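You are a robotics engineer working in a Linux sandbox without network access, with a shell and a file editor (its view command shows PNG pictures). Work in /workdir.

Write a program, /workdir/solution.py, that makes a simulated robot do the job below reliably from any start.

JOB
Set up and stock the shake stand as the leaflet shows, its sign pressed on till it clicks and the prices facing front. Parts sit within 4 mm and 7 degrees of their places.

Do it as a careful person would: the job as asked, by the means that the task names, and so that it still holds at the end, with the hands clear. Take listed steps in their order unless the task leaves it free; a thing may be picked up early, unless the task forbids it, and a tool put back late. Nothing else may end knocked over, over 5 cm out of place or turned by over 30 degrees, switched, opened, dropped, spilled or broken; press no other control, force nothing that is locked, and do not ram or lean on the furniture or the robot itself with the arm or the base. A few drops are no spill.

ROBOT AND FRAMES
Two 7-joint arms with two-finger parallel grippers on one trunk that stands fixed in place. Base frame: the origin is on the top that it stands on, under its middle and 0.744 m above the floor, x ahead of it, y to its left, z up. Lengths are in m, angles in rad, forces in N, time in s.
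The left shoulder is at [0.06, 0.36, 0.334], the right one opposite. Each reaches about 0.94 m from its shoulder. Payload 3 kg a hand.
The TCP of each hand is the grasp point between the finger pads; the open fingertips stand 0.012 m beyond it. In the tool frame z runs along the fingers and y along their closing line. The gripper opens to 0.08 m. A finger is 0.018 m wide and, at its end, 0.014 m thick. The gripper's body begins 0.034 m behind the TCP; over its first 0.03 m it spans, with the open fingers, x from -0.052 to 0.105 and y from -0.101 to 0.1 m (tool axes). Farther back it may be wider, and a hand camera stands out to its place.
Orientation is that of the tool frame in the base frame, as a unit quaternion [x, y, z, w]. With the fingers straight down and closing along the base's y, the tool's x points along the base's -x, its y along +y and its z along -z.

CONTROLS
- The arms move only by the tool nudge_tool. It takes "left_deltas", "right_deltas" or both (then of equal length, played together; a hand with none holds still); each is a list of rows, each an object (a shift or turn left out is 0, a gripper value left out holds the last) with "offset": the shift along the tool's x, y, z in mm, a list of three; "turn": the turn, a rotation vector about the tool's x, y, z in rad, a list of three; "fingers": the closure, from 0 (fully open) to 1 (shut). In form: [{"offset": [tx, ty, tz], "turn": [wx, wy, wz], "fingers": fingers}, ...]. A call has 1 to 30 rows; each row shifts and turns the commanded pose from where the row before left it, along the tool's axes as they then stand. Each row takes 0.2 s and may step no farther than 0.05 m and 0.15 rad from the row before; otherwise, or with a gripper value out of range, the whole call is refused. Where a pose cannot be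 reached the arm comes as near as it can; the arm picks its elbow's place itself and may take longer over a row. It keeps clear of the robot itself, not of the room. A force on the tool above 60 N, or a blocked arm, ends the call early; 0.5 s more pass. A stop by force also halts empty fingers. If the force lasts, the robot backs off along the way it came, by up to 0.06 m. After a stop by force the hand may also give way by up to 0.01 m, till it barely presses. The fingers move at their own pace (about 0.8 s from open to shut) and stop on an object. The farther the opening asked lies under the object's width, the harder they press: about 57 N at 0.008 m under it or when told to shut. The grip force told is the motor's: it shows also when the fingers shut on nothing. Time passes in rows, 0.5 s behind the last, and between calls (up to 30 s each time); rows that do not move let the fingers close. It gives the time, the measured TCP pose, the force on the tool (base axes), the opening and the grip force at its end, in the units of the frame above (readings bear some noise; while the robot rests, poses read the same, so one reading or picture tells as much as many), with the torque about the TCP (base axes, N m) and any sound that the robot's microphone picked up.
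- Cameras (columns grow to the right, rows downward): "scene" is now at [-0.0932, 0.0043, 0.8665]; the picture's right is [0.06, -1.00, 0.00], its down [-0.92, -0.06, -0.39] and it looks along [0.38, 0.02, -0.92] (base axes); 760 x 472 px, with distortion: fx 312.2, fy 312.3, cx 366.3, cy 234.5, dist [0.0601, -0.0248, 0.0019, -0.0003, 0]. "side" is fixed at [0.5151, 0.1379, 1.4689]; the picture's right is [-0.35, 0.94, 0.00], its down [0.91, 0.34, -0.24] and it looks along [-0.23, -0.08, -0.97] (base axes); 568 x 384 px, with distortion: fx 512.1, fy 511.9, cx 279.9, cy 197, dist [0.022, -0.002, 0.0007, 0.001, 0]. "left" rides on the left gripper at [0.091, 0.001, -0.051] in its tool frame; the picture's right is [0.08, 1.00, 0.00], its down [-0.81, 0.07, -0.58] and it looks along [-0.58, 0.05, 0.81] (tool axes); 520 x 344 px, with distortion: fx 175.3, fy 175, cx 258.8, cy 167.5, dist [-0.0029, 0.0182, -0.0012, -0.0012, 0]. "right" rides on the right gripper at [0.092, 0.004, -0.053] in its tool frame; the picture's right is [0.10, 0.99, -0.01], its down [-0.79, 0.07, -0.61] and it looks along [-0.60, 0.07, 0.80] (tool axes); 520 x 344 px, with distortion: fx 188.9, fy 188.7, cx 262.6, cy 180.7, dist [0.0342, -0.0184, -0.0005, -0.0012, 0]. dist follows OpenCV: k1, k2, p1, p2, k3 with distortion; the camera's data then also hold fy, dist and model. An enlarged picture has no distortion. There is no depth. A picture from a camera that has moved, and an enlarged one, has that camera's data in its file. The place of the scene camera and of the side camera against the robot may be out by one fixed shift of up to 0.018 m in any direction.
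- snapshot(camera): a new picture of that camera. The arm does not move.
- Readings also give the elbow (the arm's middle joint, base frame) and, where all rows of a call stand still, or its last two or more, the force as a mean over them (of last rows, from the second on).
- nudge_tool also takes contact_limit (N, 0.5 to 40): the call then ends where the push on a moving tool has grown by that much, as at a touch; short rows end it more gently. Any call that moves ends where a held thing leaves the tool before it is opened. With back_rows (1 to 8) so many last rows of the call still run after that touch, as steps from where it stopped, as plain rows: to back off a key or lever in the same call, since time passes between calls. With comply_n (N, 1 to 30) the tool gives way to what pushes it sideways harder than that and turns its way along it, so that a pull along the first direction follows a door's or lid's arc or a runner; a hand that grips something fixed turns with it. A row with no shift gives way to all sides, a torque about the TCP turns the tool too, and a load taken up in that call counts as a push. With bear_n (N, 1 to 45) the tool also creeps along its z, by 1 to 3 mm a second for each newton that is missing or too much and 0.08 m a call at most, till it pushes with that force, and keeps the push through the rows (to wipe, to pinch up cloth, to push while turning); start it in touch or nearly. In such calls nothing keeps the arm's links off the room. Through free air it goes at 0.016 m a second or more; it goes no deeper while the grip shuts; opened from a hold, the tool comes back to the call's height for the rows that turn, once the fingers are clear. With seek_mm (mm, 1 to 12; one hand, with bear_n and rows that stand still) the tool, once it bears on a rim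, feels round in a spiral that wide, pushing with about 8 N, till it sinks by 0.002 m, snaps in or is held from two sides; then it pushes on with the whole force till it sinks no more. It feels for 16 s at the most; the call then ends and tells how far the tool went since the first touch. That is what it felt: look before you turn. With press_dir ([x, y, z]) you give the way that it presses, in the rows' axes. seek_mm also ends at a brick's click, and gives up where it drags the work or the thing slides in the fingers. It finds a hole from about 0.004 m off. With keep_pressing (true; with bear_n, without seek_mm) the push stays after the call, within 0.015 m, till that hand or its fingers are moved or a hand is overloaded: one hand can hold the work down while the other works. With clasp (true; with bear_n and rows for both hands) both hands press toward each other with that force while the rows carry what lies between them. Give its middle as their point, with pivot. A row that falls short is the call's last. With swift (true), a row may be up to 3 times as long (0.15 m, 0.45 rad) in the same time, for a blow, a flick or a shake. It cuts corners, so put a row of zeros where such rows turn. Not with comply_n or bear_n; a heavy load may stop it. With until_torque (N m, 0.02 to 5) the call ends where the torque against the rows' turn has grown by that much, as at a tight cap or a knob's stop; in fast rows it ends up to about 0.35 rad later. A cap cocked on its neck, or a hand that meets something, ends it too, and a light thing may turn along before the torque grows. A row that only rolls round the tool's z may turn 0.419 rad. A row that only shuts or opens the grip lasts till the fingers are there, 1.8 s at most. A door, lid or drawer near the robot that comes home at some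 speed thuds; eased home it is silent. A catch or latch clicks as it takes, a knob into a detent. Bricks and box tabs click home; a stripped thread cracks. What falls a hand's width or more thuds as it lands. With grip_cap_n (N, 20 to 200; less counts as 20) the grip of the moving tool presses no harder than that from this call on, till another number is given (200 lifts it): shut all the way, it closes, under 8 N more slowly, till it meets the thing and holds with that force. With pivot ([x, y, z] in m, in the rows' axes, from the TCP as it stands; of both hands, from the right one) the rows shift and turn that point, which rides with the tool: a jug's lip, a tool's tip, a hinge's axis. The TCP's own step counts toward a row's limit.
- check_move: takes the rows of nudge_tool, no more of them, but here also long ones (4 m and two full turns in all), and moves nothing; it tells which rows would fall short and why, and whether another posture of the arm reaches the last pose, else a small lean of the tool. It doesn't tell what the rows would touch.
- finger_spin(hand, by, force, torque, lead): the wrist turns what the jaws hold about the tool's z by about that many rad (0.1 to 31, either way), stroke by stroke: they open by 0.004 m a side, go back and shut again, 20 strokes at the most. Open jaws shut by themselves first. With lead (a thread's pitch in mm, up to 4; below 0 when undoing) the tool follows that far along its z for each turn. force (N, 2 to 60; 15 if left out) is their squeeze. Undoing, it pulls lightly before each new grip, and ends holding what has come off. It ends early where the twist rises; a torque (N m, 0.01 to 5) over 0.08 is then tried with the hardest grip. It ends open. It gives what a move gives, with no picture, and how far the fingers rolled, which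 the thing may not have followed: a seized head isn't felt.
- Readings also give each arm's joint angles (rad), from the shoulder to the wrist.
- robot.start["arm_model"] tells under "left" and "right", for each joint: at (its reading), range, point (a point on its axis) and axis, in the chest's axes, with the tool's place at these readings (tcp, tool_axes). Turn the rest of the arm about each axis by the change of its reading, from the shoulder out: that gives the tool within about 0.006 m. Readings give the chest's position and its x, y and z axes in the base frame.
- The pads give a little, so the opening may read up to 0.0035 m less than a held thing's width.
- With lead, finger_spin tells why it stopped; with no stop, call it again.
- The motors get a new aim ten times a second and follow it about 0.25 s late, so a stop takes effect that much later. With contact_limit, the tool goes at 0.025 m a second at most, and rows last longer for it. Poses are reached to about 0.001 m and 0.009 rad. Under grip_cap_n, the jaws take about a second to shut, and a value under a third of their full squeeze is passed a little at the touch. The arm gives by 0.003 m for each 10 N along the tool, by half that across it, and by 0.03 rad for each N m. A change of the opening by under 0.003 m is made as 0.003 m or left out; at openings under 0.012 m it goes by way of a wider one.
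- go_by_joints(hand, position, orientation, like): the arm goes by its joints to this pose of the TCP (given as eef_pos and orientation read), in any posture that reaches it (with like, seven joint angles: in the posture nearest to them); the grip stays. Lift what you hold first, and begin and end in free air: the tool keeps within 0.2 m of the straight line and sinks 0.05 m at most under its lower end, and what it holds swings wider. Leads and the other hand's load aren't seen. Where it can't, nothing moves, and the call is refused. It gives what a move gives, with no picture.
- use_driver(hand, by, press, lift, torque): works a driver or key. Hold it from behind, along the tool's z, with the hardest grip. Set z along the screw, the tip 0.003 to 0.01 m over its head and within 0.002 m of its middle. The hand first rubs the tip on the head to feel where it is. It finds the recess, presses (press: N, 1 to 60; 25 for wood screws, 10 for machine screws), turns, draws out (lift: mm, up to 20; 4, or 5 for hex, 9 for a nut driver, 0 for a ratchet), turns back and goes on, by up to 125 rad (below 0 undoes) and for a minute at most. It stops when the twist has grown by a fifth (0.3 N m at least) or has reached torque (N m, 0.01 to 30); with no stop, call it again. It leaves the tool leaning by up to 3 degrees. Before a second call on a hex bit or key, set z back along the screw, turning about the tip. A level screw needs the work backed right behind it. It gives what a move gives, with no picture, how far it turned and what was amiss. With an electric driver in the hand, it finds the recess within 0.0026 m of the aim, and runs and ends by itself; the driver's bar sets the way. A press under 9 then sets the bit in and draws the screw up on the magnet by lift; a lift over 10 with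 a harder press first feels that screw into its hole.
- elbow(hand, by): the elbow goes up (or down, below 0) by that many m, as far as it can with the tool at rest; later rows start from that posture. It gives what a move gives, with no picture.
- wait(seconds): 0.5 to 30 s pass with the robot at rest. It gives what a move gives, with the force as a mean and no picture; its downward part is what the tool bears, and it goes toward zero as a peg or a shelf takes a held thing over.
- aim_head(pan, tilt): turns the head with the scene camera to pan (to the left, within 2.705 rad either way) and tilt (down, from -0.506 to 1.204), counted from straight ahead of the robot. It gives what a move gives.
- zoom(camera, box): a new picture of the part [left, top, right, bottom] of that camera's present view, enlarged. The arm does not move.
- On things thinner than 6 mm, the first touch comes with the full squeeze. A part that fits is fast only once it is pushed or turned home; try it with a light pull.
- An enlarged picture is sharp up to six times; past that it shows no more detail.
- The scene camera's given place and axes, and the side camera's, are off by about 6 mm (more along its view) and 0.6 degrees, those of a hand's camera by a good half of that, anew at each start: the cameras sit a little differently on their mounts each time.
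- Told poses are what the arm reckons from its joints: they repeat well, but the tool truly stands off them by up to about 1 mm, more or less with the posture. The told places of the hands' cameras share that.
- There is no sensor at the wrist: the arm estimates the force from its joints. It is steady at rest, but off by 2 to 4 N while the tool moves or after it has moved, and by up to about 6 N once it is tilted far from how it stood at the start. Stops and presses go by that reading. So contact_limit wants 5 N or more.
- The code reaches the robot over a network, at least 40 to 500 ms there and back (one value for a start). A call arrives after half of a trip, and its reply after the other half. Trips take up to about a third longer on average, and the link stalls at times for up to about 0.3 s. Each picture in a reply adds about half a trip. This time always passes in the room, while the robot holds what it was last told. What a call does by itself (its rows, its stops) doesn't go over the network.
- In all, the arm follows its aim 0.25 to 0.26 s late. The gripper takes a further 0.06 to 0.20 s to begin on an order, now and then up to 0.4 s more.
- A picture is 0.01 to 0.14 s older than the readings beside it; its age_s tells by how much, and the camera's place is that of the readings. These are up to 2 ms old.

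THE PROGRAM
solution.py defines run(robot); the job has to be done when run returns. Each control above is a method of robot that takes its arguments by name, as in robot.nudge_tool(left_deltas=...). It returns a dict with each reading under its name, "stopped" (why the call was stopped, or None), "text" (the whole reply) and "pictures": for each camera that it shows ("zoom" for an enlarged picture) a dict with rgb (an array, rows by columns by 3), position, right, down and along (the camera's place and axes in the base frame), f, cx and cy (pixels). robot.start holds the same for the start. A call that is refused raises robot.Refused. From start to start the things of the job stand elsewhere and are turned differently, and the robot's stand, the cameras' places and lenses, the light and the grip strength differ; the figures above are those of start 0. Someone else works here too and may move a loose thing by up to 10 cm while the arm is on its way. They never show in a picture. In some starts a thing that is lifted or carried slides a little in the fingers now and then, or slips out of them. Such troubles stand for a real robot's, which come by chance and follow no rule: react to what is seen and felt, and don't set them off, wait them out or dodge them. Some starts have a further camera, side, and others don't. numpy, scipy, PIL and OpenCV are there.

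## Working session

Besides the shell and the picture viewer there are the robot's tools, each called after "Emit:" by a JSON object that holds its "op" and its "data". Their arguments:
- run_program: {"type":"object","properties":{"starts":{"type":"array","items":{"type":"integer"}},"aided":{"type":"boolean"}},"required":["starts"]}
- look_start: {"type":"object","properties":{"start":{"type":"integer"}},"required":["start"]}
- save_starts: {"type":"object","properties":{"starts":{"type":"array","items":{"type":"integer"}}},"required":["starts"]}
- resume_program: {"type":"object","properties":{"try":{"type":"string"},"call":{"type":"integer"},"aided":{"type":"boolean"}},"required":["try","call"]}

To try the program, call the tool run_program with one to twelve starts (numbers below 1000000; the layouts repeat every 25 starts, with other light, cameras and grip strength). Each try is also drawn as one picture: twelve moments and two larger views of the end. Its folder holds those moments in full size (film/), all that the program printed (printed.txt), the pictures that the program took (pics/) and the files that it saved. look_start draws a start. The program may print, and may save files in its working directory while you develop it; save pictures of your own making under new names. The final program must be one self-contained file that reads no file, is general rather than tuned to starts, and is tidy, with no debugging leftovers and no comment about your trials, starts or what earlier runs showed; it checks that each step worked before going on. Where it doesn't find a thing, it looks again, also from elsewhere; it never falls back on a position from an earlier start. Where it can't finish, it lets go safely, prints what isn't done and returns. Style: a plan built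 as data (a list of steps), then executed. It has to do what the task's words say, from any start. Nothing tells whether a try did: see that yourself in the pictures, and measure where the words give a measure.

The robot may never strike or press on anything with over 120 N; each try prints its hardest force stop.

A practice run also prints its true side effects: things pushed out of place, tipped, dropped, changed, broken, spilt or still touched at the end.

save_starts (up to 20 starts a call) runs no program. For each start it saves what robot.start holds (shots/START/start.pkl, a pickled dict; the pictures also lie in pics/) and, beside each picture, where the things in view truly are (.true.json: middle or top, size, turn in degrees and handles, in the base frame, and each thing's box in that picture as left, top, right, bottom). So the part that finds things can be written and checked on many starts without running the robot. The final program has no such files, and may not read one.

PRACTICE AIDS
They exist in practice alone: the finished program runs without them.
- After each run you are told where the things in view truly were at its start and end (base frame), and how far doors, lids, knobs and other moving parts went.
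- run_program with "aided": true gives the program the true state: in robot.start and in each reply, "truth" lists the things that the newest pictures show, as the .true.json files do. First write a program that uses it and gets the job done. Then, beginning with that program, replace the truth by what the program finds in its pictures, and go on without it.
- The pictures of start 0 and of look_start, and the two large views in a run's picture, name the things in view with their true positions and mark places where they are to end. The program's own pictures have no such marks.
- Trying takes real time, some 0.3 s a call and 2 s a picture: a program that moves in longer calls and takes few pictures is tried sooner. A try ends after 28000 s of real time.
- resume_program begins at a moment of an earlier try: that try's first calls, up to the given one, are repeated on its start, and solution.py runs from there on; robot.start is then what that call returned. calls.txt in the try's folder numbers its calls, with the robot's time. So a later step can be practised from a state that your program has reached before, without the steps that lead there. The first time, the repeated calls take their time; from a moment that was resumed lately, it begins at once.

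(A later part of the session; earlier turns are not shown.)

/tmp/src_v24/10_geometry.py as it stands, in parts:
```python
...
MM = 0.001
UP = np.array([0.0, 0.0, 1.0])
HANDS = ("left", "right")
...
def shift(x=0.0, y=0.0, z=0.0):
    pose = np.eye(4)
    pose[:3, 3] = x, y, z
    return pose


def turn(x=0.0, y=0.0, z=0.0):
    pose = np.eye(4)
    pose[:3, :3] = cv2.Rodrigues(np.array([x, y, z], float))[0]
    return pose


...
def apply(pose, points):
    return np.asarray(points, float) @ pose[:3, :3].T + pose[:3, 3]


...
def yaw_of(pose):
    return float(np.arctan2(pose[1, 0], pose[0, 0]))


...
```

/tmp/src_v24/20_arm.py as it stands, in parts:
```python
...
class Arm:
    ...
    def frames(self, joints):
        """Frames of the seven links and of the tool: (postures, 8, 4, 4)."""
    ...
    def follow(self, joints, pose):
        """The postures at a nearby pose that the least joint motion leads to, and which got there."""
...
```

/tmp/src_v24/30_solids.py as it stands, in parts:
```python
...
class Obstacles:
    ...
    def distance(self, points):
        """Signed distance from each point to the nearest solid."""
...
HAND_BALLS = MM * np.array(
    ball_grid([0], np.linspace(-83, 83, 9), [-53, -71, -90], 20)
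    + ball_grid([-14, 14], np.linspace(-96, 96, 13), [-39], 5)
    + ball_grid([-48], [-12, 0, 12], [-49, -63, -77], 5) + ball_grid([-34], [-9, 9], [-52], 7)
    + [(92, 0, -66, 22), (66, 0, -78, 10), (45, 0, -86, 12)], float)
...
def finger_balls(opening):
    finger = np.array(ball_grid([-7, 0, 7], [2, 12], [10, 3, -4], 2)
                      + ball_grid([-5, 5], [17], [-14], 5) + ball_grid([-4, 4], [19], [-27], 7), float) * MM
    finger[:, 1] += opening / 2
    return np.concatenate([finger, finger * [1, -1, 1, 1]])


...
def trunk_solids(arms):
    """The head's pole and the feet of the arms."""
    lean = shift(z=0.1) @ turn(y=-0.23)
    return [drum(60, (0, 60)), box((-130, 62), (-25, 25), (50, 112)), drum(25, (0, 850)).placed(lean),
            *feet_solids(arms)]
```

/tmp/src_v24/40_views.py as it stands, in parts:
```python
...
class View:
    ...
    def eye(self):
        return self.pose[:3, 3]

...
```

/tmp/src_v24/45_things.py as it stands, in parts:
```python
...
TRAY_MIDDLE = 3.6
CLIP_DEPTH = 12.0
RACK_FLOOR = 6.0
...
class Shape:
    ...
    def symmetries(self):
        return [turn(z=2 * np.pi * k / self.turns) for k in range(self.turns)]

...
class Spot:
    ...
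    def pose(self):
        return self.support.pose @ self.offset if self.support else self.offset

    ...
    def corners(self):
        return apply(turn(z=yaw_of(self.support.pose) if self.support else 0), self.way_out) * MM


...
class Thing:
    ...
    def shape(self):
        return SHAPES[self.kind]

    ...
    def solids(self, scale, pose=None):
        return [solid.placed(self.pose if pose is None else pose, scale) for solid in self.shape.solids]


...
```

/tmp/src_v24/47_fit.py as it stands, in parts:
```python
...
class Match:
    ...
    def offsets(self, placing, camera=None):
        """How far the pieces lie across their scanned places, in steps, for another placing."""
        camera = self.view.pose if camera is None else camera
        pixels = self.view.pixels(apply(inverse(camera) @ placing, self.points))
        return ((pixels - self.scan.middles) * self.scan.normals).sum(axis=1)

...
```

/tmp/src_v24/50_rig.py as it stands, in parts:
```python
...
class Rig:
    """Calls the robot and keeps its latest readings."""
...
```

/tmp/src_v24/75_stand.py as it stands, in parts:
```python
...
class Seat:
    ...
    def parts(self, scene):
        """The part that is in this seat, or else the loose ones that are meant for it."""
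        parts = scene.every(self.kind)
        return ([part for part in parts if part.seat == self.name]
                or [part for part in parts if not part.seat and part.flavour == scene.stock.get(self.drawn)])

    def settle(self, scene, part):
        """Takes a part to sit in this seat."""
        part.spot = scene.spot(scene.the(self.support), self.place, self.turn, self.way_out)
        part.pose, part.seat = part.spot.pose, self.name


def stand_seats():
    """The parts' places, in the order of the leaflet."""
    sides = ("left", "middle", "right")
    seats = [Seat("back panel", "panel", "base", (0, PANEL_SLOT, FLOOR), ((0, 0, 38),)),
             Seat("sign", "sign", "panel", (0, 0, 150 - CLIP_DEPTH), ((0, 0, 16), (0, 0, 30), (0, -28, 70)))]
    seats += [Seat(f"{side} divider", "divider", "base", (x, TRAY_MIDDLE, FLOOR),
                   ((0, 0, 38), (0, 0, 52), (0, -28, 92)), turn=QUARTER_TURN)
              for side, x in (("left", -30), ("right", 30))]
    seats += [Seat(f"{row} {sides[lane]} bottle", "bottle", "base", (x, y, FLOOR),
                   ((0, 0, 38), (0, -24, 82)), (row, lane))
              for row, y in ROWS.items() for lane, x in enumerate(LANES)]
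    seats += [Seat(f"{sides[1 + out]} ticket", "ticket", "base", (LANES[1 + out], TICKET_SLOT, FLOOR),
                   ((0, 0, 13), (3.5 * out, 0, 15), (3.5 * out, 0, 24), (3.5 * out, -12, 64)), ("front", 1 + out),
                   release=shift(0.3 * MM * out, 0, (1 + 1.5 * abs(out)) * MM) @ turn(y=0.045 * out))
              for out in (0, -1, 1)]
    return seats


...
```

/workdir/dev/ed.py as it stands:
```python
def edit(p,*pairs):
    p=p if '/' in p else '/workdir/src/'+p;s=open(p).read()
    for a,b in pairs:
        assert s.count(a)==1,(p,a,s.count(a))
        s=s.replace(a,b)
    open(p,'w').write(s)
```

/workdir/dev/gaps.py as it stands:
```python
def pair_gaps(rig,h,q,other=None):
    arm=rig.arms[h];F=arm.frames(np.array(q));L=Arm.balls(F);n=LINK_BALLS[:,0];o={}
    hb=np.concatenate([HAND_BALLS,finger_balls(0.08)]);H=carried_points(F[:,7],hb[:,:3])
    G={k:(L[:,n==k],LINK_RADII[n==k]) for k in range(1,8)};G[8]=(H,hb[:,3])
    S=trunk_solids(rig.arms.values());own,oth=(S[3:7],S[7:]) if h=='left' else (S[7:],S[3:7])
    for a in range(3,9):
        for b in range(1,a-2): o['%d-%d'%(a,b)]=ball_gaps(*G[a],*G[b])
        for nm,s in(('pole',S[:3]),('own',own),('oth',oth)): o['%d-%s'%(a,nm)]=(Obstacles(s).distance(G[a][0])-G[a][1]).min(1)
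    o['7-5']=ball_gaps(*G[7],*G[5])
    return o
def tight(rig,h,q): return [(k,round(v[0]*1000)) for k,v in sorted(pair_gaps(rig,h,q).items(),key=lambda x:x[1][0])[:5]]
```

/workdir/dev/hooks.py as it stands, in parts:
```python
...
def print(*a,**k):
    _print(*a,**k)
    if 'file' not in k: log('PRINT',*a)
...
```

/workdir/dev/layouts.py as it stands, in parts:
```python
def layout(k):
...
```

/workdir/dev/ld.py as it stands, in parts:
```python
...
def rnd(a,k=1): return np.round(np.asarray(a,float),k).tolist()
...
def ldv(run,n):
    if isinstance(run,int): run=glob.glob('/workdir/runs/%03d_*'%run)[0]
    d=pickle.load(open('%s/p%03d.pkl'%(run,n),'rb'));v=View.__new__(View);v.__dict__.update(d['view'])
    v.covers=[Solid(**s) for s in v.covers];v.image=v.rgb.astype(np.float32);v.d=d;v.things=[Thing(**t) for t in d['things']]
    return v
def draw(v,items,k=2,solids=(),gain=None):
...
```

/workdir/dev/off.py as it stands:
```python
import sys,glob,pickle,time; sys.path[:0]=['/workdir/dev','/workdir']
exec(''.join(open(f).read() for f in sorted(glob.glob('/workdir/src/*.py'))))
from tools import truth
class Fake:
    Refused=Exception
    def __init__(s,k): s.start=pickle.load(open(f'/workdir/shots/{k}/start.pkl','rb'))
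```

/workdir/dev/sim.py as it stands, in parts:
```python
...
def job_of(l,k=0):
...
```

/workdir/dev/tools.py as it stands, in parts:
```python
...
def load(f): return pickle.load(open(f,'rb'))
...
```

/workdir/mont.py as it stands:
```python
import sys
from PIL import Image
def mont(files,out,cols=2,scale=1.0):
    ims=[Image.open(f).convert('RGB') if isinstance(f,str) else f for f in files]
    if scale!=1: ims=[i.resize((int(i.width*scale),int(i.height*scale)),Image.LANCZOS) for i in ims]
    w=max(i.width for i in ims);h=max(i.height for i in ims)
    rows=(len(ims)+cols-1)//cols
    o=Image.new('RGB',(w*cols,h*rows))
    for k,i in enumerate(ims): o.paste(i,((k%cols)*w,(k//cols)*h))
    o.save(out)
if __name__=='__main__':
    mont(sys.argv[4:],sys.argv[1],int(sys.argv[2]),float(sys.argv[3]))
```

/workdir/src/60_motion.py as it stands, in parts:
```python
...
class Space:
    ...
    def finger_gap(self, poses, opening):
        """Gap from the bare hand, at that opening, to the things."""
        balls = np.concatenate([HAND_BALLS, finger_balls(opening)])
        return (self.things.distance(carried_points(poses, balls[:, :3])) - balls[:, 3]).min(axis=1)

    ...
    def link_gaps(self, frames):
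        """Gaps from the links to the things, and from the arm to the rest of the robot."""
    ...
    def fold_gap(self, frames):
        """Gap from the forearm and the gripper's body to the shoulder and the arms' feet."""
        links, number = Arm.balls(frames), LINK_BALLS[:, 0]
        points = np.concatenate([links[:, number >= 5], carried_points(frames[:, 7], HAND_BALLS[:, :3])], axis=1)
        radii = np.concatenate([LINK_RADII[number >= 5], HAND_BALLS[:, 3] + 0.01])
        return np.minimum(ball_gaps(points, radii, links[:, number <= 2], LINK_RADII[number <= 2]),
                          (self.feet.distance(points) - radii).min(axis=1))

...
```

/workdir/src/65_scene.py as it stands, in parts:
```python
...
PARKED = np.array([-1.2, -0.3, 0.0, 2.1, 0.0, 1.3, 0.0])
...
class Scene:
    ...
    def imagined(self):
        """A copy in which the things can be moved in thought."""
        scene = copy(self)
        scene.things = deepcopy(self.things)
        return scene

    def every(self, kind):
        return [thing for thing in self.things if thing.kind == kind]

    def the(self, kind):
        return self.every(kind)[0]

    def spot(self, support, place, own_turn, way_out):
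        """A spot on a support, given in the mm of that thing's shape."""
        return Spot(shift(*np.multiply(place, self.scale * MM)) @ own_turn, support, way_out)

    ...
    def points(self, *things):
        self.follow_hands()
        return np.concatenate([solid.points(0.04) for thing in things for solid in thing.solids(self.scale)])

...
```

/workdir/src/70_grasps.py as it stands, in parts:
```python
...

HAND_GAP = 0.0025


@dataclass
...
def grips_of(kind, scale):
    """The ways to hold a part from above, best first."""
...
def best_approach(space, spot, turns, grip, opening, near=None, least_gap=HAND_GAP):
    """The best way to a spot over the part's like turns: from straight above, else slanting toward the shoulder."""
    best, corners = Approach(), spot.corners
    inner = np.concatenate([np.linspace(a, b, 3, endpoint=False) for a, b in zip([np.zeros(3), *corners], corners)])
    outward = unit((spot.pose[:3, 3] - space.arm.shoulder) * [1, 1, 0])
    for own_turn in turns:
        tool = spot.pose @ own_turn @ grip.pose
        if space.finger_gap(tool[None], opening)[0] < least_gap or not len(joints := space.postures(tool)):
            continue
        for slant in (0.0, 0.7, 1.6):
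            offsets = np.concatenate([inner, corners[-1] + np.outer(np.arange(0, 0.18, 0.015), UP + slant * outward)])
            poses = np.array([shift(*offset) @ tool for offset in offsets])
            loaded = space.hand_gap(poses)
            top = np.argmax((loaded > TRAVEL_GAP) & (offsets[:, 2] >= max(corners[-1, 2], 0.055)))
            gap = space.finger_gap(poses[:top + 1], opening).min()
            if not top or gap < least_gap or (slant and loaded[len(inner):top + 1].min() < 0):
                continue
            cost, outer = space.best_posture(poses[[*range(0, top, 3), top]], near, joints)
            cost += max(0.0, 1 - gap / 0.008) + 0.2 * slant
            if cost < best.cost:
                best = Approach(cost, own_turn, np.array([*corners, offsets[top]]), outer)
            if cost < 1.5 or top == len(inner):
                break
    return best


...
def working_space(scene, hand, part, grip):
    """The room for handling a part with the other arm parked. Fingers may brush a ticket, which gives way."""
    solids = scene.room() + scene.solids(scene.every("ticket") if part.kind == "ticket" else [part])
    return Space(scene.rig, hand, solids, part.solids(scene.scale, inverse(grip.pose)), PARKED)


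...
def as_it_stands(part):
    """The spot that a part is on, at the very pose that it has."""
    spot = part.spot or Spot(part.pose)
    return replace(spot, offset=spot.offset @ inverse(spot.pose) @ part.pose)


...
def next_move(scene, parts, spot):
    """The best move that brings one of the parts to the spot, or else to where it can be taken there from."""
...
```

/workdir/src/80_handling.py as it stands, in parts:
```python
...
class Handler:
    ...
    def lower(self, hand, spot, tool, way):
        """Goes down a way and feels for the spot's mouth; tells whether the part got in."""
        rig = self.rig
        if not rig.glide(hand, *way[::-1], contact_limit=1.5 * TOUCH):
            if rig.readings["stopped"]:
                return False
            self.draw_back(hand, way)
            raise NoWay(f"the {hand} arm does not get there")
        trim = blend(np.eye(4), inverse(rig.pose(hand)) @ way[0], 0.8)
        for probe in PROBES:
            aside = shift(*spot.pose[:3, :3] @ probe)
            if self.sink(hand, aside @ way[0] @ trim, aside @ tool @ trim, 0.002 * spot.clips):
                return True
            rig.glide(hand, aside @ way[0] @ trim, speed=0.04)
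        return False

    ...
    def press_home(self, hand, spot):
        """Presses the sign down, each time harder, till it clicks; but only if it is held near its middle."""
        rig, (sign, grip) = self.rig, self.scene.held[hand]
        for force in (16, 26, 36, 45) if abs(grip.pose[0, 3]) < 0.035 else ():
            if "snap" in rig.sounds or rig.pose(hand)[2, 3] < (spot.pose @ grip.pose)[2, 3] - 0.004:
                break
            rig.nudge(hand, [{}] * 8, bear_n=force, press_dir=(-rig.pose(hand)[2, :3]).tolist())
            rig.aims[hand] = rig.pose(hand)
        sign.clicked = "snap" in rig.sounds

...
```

```bash
cd /workdir && for f in runs/02[2-8]*/truth.txt; do s=$(grep "calibrate" ${f%/*}/log.txt | awk '{print $4}' | cut -c1-5); echo ${f:5:12} $s $(grep "header sign" $f | tail -1 | awk '{print $7}') $(grep "panel" $f | tail -1 | awk '{print $8}') $(grep -A16 "===== press the sign" ${f%/*}/log.txt | grep "snap\|lower\|sink\|shift_to" | cut -d']' -f2- | cut -c1-70|tr '\n' ' '); done | grep snap | cut -c1-250; python - <<'E'
import json,glob
t=json.load(open(glob.glob('/workdir/shots/3/pics/*scene.true.json')[0]))
for x in (t if isinstance(t,list) else t.get('things')):
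    if x['name'] in('header sign','punched back panel','stand base'): print({k:v for k,v in x.items() if k!='box'})
E
```

```text
022_start105 0.923 0.167] 0.08] lower -> True left [-0.2, 0.4, 1.9] open 0.0037 F [2.4, 0.1, 5.9] ! nudge_tool snap
025_start7/t 1.059 0.19] 0.091] ! nudge_tool snap lower -> True left [0.2, 0.1, 1.1] open 0.0042 F [-1.6, 0.8, 4.9]
025_start8/t 0.959 0.171] 0.081] lower -> True left [-0.4, -0.3, 2.5] open 0.0038 F [0.0, 0.7, 5.0] ! nudge_tool snap
026_start4/t 0.999 0.176] 0.082] lower -> True left [0.2, 0.3, 2.9] open 0.004 F [-0.4, -1.0, 1.4] ! nudge_tool snap shift_to -> [0.3, -0.4, 1.6] [0.19, 0.08, -0.28] [0.4, -1.6, 1.4]
026_start7/t 0.999 0.18] 0.086] ! nudge_tool stopped in row 6 (left hand): touch snap lower -> True left [-1.1, 0.5, 1.5] open 0.0038 F [-1.4, 1.3, 0.0] shift_to -> [-0.3, 0.1, 0.7] [-0.05, 0.01, 0.12] [0.2, 0.7, 1.6]
026_start8/t 0.961 0.171] 0.081] lower -> True left [-0.6, 0.1, 2.3] open 0.0038 F [-0.3, -0.3, 6.3] ! nudge_tool snap shift_to -> [0.7, -0.3, 1.8] [0.21, -0.02, 0.28] [0.0, -0.3, 0.9]
026_start9/t 0.969 0.168] 0.077] ! nudge_tool stopped in row 6 (left hand): touch snap lower -> True left [-0.2, 0.9, 1.3] open 0.0037 F [-0.6, 0.1, 1.0] shift_to -> [1.5, 1.1, 4.1] [-0.12, 0.33, 0.07] [0.7, -0.1, 1.5]
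028_start102 0.991 0.172] 0.079] lower -> True left [0.6, -0.2, 2.4] open 0.0041 F [-2.1, 0.3, 4.7] ! nudge_tool snap shift_to -> [0.7, 1.0, 3.1] [-0.06, 0.1, 0.14] [2.1, -0.7, 1.6]
028_start110 1.027 0.183] 0.086] ! nudge_tool stopped in row 6 (left hand): touch snap lower -> True left [0.7, -0.1, 1.0] open 0.0042 F [0.0, -0.3, 1.1] shift_to -> [0.8, 0.6, -0.1] [-0.02, -0.07, 0.19] [0.5, -0.6, 1.8]
028_start127 0.993 0.172] 0.079] lower -> True left [0.2, -0.3, 2.7] open 0.0039 F [0.4, -0.7, 2.1] ! nudge_tool snap shift_to -> [-2.1, 0.1, 3.6] [0.0, -0.21, 0.08] [0.7, -0.5, 1.3]
028_start152 0.995 0.172] 0.079] ! nudge_tool stopped in row 6 (left hand): touch snap lower -> True left [-0.7, -0.1, 1.4] open 0.004 F [-1.1, -0.4, -3.8] shift_to -> [-3.3, -1.5, -1.4] [-0.04, -0.27, 0.06] [-0.2, -0.0, 1.3]
028_start177 0.995 0.172] 0.079] ! nudge_tool stopped in row 6 (left hand): touch snap lower -> True left [-0.8, -0.4, 1.8] open 0.004 F [-5.6, 0.8, 7.3] shift_to -> [-5.4, 2.0, 6.1] [-0.21, -0.05, -0.03] [-0.3, 0.3, 2.0]
028_start52/ 0.993 0.172] 0.079] ! nudge_tool stopped in row 6 (left hand): touch snap lower -> True left [0.1, 0.1, 1.2] open 0.0039 F [4.8, -0.3, 1.7] shift_to -> [3.5, -0.3, 3.8] [-0.09, 0.71, -0.04] [0.6, -0.4, 0.9]
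028_start77/ 0.994 0.172] 0.079] lower -> True left [-0.1, -0.1, 2.7] open 0.004 F [-0.5, 0.1, 1.9] ! nudge_tool snap shift_to -> [-0.9, -0.3, 2.7] [0.17, -0.15, 0.08] [0.6, 0.2, 1.5]
{'name': 'stand base', 'centre': [0.4, 0.125, 0.015], 'size': [0.198, 0.164, 0.047], 'yaw': 0.0, 'tilt': 0, 'foot_top_z': [-0.009, 0.039]}
{'name': 'punched back panel', 'centre': [0.375, 0.404, 0.071], 'size': [0.174, 0.003, 0.148], 'yaw': -87.0, 'tilt': 3, 'foot_top_z': [-0.003, 0.145]}
{'name': 'header sign', 'centre': [0.329, 0.402, 0.026], 'size': [0.182, 0.01, 0.057], 'yaw': 93.0, 'tilt': 0, 'foot_top_z': [-0.003, 0.055]}
```

```bash
cd /workdir && cat >> dev/ld.py <<'E'
def rundir(run,start): return '/workdir/runs/%03d_start%d'%(run,start)
def ldstate(run,start,title):
    f=Fake(0);rig=Rig(f)
    for h in HANDS: rig.readings[h+'_joint angles']=PARKED
    class U(pickle.Unpickler):
        def persistent_load(s,n): return rig if n=='RIG' else globals()[n]
    for p in sorted(glob.glob(rundir(run,start)+'/state*.pkl')):
        t,j=U(open(p,'rb')).load()
        if title in t: return j
def P(p): return rnd(p[:2,3]/MM,0),round(np.degrees(yaw_of(p)))
E
cat > dev/t27.py <<'E'
exec(open('/workdir/dev/ld.py').read())
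ims=[]
for n in (50,51,69,72):
    v=ldv(rundir(30,14),n);print(n,v.d['state']['left_eef_pos'],v.d['state']['left_joint angles'],v.d['state']['left_contact_force'])
    ims.append(draw(v,[(t.shape,t.pose,v.d['scale']) for t in v.things if t.kind in('divider',)],k=1))
mont(ims,'/workdir/v/a.png',2,0.9)
j=ldstate(30,14,'left divider');seat=stand_seats()[2];m=next_move(j.scene,seat.parts(j.scene),seat.spot(j.scene))
T=m.part.pose@m.taking.turn@m.grip.pose;print(m.hand,P(m.part.pose),rnd(T,3),m.taking.offsets,m.taking.joints)
sp=working_space(j.scene,m.hand,m.part,m.grip)
for s in np.linspace(0,1,6):
    X=shift(*m.taking.offsets[-1]*s)@T;q,ok=sp.arm.follow(m.taking.joints,X);F=sp.arm.frames(q);print(s,rnd(sp.finger_gap(X[None],m.grip.opening),3),rnd(sp.link_gaps(F),3),rnd(sp.fold_gap(F),3),rnd(q,2))
E
python dev/t27.py
```

```text
50 [0.2888, 0.1745, 0.0993] [-0.291, -0.105, 0.944, 2.848, 0.468, 0.693, 0.241] [0.9, 0.7, 0.8]
51 [0.2888, 0.1745, 0.0993] [-0.291, -0.105, 0.944, 2.848, 0.468, 0.693, 0.241] [0.9, 0.7, 0.8]
69 [0.2338, -0.0736, 0.1401] [1.115, 0.244, 0.054, 2.25, 0.059, 0.993, 0.152] [0.7, 1.5, -0.7]
72 [0.2308, -0.0713, 0.1405] [1.098, 0.237, 0.075, 2.26, 0.061, 0.991, 0.15] [-0.1, 2.4, -1.4]
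left ([225.0, 196.0], 1) [[-0.94, -0.012, -0.342, 0.267], [-0.011, 1.0, -0.004, 0.197], [0.342, 0.0, -0.94, 0.04], [0.0, 0.0, 0.0, 1.0]] [[ 0.          0.          0.015     ]
 [ 0.0223511  -0.02219636  0.06      ]] [-0.30123914 -0.10671445  0.95260072  2.847293    0.46904198  0.69810891
  0.23505175]
0.0 [0.009] [[0.033], [0.077]] [0.077] [[-0.32, 0.2, 0.83, 2.93, 0.09, 0.39, 0.45]]
0.2 [0.012] [[0.034], [0.079]] [0.079] [[-0.34, 0.13, 0.9, 2.92, 0.2, 0.44, 0.39]]
0.4 [0.016] [[0.039], [0.08]] [0.08] [[-0.35, 0.07, 0.95, 2.9, 0.3, 0.51, 0.33]]
0.6000000000000001 [0.021] [[0.047], [0.083]] [0.083] [[-0.34, 0.0, 0.96, 2.88, 0.38, 0.57, 0.28]]
0.8 [0.025] [[0.055], [0.085]] [0.085] [[-0.32, -0.05, 0.96, 2.87, 0.43, 0.64, 0.25]]
1.0 [0.025] [[0.058], [0.087]] [0.087] [[-0.3, -0.11, 0.95, 2.85, 0.47, 0.7, 0.24]]
```

View /workdir/v/a.png

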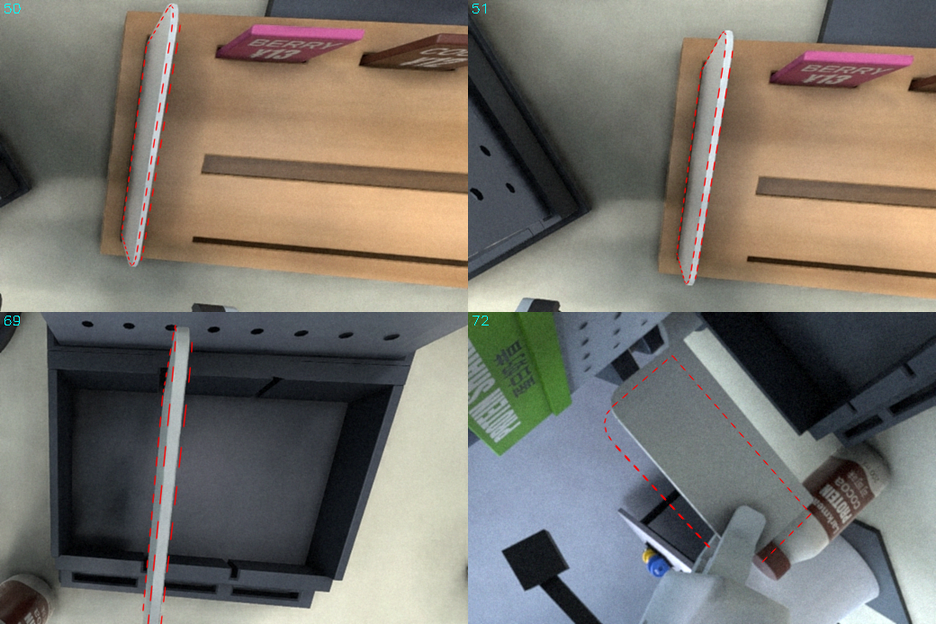

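```bash
cd /workdir && cat > /tmp/p.py <<'E'
exec(open('dev/ed.py').read())
edit('src/45_things.py',('CLIP_DEPTH = 12.0','CLIP_DEPTH = 10.0'))
edit('src/75_stand.py',('((0, 0, 16), (0, 0, 30), (0, -28, 70))','((0, 0, 14), (0, 0, 34), (0, -28, 70))'))
edit('src/80_handling.py',('0.002 * spot.clips','0.004 * spot.clips'),('grip.pose)[2, 3] - 0.004','grip.pose)[2, 3] - 0.005'))
edit('src/70_grasps.py',
('''HAND_GAP = 0.0025
''','''HAND_GAP = 0.0025
STRADDLE = 0.04
'''),
('''    """The best way to a spot over the part's like turns: from straight above, else slanting toward the shoulder."""
''','''    """The best way to a spot over the part's like turns: from straight above, else slanting toward the shoulder.

    While the fingers straddle the part, the way does not slant along their closing line.
    """
'''),
('''    for own_turn in turns:
        tool = spot.pose @ own_turn @ grip.pose
''','''    rises = np.arange(0, 0.18, 0.015)
    straddling = np.minimum(rises, max(STRADDLE - corners[-1, 2], 0))
    for own_turn in turns:
        tool = spot.pose @ own_turn @ grip.pose
'''),
('''        for slant in (0.0, 0.7, 1.6):
            offsets = np.concatenate([inner, corners[-1] + np.outer(np.arange(0, 0.18, 0.015), UP + slant * outward)])
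''','''        aside = np.outer(rises, outward) - np.outer(straddling, outward @ tool[:3, 1] * tool[:3, 1])
        for slant in (0.0, 0.7, 1.6):
            offsets = np.concatenate([inner, corners[-1] + np.outer(rises, UP) + slant * aside])
'''),
("np.array([*corners, offsets[top]])","np.array([*corners, *offsets[len(inner) + 1:top + 1]])"))
E
python /tmp/p.py; cat >> dev/ld.py <<'E'
def plan_view(sc,extra=(),k=600):
    im=np.full((int(0.85*k),int(1.4*k),3),255,np.uint8);px=lambda p:np.int32(np.c_[(0.75-p[:,1])*k,(0.75-p[:,0])*k])
    for S,c in((trunk_solids(sc.rig.arms.values()),(150,150,150)),(sc.furniture[1:],(0,150,0)),(sc.solids(),(0,0,200)),(extra,(255,0,0))):
        for s in S:
            p=s.points();cv2.polylines(im,[cv2.convexHull(px(p[p[:,2]>-0.02]))],True,c,1,cv2.LINE_AA)
    return Image.fromarray(im)
E
cat > dev/t27.py <<'E'
exec(open('/workdir/dev/ld.py').read())
mont([plan_view(ldstate(30,k,'see that').scene,k=360) for k in(12,13,14,16,17,15)],'v/a.png',2)
E
python dev/t27.py
```

```text
Traceback (most recent call last):
  File "/workdir/dev/t27.py", line 2, in <module>
    mont([plan_view(ldstate(30,k,'see that').scene,k=360) for k in(12,13,14,16,17,15)],'v/a.png',2)
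                    ^^^^^^^^^^^^^^^^^^^^^^^^^^^^^^
AttributeError: 'NoneType' object has no attribute 'scene'
```

View /workdir/v/a.png

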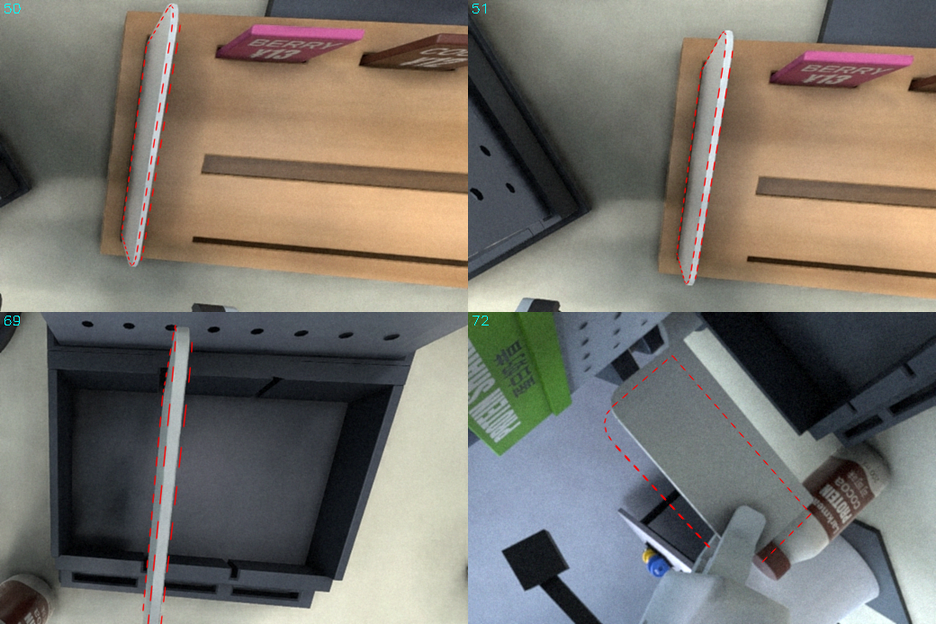

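```bash
cd /workdir && sed -i "s/see that/read the price/" dev/t27.py && python dev/t27.py
```

```text
(no output)
```

View /workdir/v/a.png

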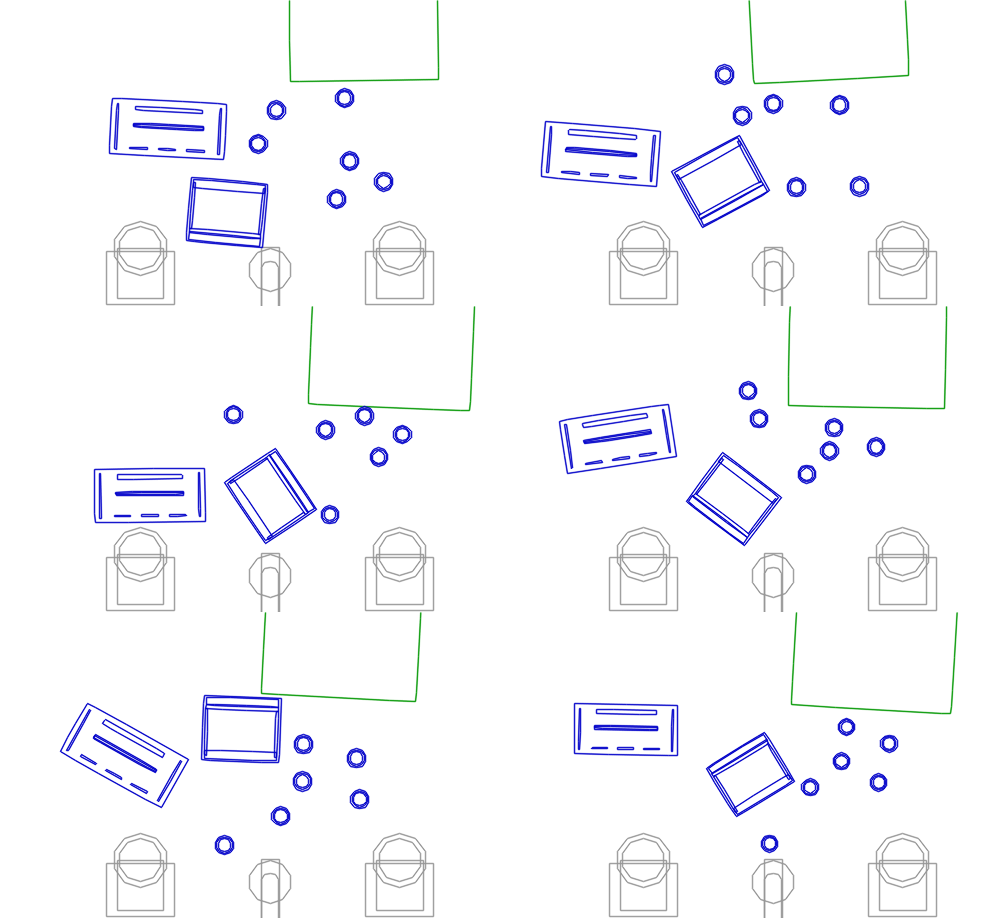

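```bash
cd /workdir && grep -h -A5 "SHOVE base" runs/030_start1[37]/log.txt runs/026*/log.txt | grep "grasp\|shift_to"| cut -c1-120; grep -h "better_place" runs/026*/log.txt; cat > dev/t30.py <<'E'
exec(open('/workdir/dev/sim.py').read())
job=job_of(layout(1),1);sc=job.scene;sc.scale=1.03;sc.furniture=[];seats=stand_seats()
def ease(pose):
    s=sc.imagined();s.the('base').pose=pose
    for seat in seats: seat.settle(s,seat.parts(s)[0])
    s.things.remove(s.the('rack'));worst=(0,'')
    for seat in reversed(seats):
        (part,)=seat.parts(s);best=5
        if 'middle' not in seat.name and 'front' not in seat.name:
            for g,h in itertools.product(grips_of(part.kind,s.scale),HANDS):
                if g.cost+.2>best or best<worst[0]: break
                best=min(best,g.cost+best_approach(working_space(s,h,part,g),seat.spot(s),part.shape.symmetries(),g,g.release).cost)
            worst=max(worst,(best,seat.kind[0]))
            if best>=5: break
        s.things.remove(part)
    return '%.1f%s'%worst
y=float(sys.argv[1])
for x in(0.18,0.24,0.30,0.36):
    print(y,x,*[ease(shift(x,y,-0.005)@turn(z=np.radians(a))) for a in range(-180,180,30)],flush=True)
E
export OMP_NUM_THREADS=1; python dev/t30.py 0 > /tmp/a.txt & python dev/t30.py 0.12 > /tmp/b.txt; wait; cat /tmp/a.txt /tmp/b.txt
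```

```text
[82|190|426] grasp -> 0.0059 0.0055 65.0
[85|194|431] shift_to -> [1.5, 4.5, 0.5] [0.28, -0.75, -1.11] [3.2, 3.2, -0.5]
[88|222|434] grasp -> 0.0059 0.0056 22.7
[91|226|440] shift_to -> [-1.9, -10.8, 1.5] [0.43, -0.37, -0.33] [1.1, -2.9, 1.1]
[107|287|605] grasp -> 0.0059 0.0056 22.6
[110|292|611] shift_to -> [5.5, -0.8, 1.2] [0.4, 0.12, -0.2] [3.2, 0.8, 0.2]
[124|352|743] grasp -> 0.0059 0.0056 22.5
[127|357|750] shift_to -> [0.0, 12.5, 0.7] [0.06, -0.26, -0.1] [-1.7, 2.8, -0.5]
[96|188|443] grasp -> 0.0055 0.0052 45.1
[99|194|450] shift_to -> [-1.6, 1.7, 0.5] [-0.5, 0.5, -0.05] [0.2, -0.0, -0.0]
[120|262|403] grasp -> 0.0054 0.0052 59.2
[123|267|411] shift_to -> [-4.5, 1.8, 0.5] [0.01, 0.14, -1.29] [-7.5, -5.2, 0.6]
[99|223|288] grasp -> 0.0054 0.0050 60.4
[102|227|293] shift_to -> [-4.8, -1.9, 1.2] [-0.31, -0.37, -0.9] [-3.1, 1.2, 0.4]
[87|144|418] better_place -> ([184.0, 40.0, -7.0], -91) ('left', ([274.0, 40.0, -7.0], -91))
[106|204|517] better_place -> ([273.0, 40.0, -7.0], -91) stay
[111|211|377] better_place -> ([290.0, 181.0, -4.0], -88) ('right', ([350.0, 181.0, -4.0], -48))
[131|284|483] better_place -> ([328.0, 165.0, -4.0], -61) stay
[87|168|243] better_place -> ([372.0, 88.0, -5.0], 111) stay
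[88|166|261] better_place -> ([280.0, 98.0, -9.0], -125) ('right', ([300.0, 78.0, -9.0], -113))
[111|246|388] better_place -> ([295.0, 79.0, -9.0], -114) stay
0.0 0.18 5.0t 5.0t 5.0t 5.0t 5.0t 5.0t 5.0t 5.0p 1.0t 2.4p 1.0t 5.0b
0.0 0.24 1.5t 5.0t 5.0t 5.0t 5.0t 5.0t 1.5t 1.0t 0.9t 0.9t 0.9t 1.0t
0.0 0.3 1.0t 1.2t 1.5t 1.6t 1.5t 1.2t 1.0t 1.0t 0.9t 0.9t 0.9t 1.0t
0.0 0.36 1.0t 1.1t 1.4t 1.4t 1.4t 1.1t 1.0t 1.0t 0.9t 0.9t 0.9t 1.0t
0.12 0.18 5.0t 5.0t 5.0t 5.0t 5.0t 5.0t 5.0t 3.5s 0.9t 1.8b 5.0b 5.0t
0.12 0.24 5.0t 5.0t 5.0t 5.0t 1.9t 3.1t 5.0t 2.9s 0.9t 0.9t 2.9b 5.0t
0.12 0.3 5.0t 5.0t 5.0t 4.6t 1.4t 1.0t 1.0t 0.9t 0.9t 0.9t 0.9t 1.4t
0.12 0.36 2.1t 4.2t 4.1t 2.0t 1.2t 1.1t 1.0t 0.9t 0.9t 0.9t 0.9t 1.0t
```

```bash
cd /workdir && cat > dev/t31.py <<'E'
exec(open('/workdir/dev/ld.py').read());exec(open('/workdir/dev/gaps.py').read())
j=ldstate(30,14,'middle ticket');sc=j.scene
for t in sc.every('ticket'):
    print(P(t.pose));out=[]
    for g,h in itertools.product(grips_of('ticket',sc.scale),HANDS):
        sp=working_space(sc,h,t,g);a=best_approach(sp,as_it_stands(t),[np.eye(4)],g,g.opening)
        if a:
            T=t.pose@g.pose;q=a.joints
            for o in [*a.offsets[::-1],np.zeros(3)]: q,_=sp.arm.follow(q,shift(*o)@T)
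            fb=finger_balls(g.opening);d=lambda B:round(1000*(j.rig.feet.distance(apply(T,B[:,:3]))-B[:,3]).min())
            out.append((round(a.cost,1),round(g.cost,1),h,rnd(T[:3,3]*1000,0),rnd(T[[0,2],2],2),'camx %.1f'%T[0,0],'fing',d(fb),'cam',d(HAND_BALLS[-3:]),'body',d(HAND_BALLS[:-3]),rnd(q[0],1)))
    for o in sorted(out)[:5]: print('  ',*o)
E
python dev/t31.py
```

```text
([167.0, 411.0], 91)
   1.4 2.5 left [173.0, 411.0, 40.0] [-0.87, -0.5] camx -0.5 fing 25 cam 52 body 66 [-0.1, 0.3, -0.1, 2.8, -0.2, 1.0, -0.0]
([168.0, 334.0], 90)
   2.4 2.5 left [174.0, 334.0, 40.0] [-0.87, -0.5] camx -0.5 fing 24 cam 45 body 65 [-0.0, 0.3, 0.1, 2.8, 0.1, 1.0, 0.0]
   2.8 2.5 right [174.0, 334.0, 40.0] [-0.87, -0.5] camx -0.5 fing 24 cam 45 body 65 [0.9, 1.3, 0.6, 1.0, 0.4, 1.4, 1.0]
([168.0, 258.0], 90)
   0.2 2.2 right [174.0, 258.0, 40.0] [-0.82, -0.57] camx -0.6 fing 42 cam 72 body 64 [0.8, 1.0, 0.4, 1.5, 0.5, 1.2, 0.8]
   0.3 2.2 left [174.0, 258.0, 40.0] [-0.82, -0.57] camx -0.6 fing 42 cam 72 body 64 [0.1, 0.3, 0.3, 2.9, 0.3, 0.9, 0.1]
   0.3 2.5 left [174.0, 258.0, 40.0] [-0.87, -0.5] camx -0.5 fing 42 cam 80 body 66 [0.1, 0.4, 0.2, 2.8, 0.3, 1.0, 0.1]
   0.4 1.9 right [174.0, 258.0, 41.0] [-0.77, -0.64] camx -0.6 fing 42 cam 64 body 62 [0.6, 1.1, 0.7, 1.6, 0.2, 1.0, 1.0]
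   0.4 2.5 right [174.0, 258.0, 40.0] [-0.87, -0.5] camx -0.5 fing 42 cam 80 body 66 [0.9, 1.0, 0.3, 1.5, 0.7, 1.3, 0.8]
```

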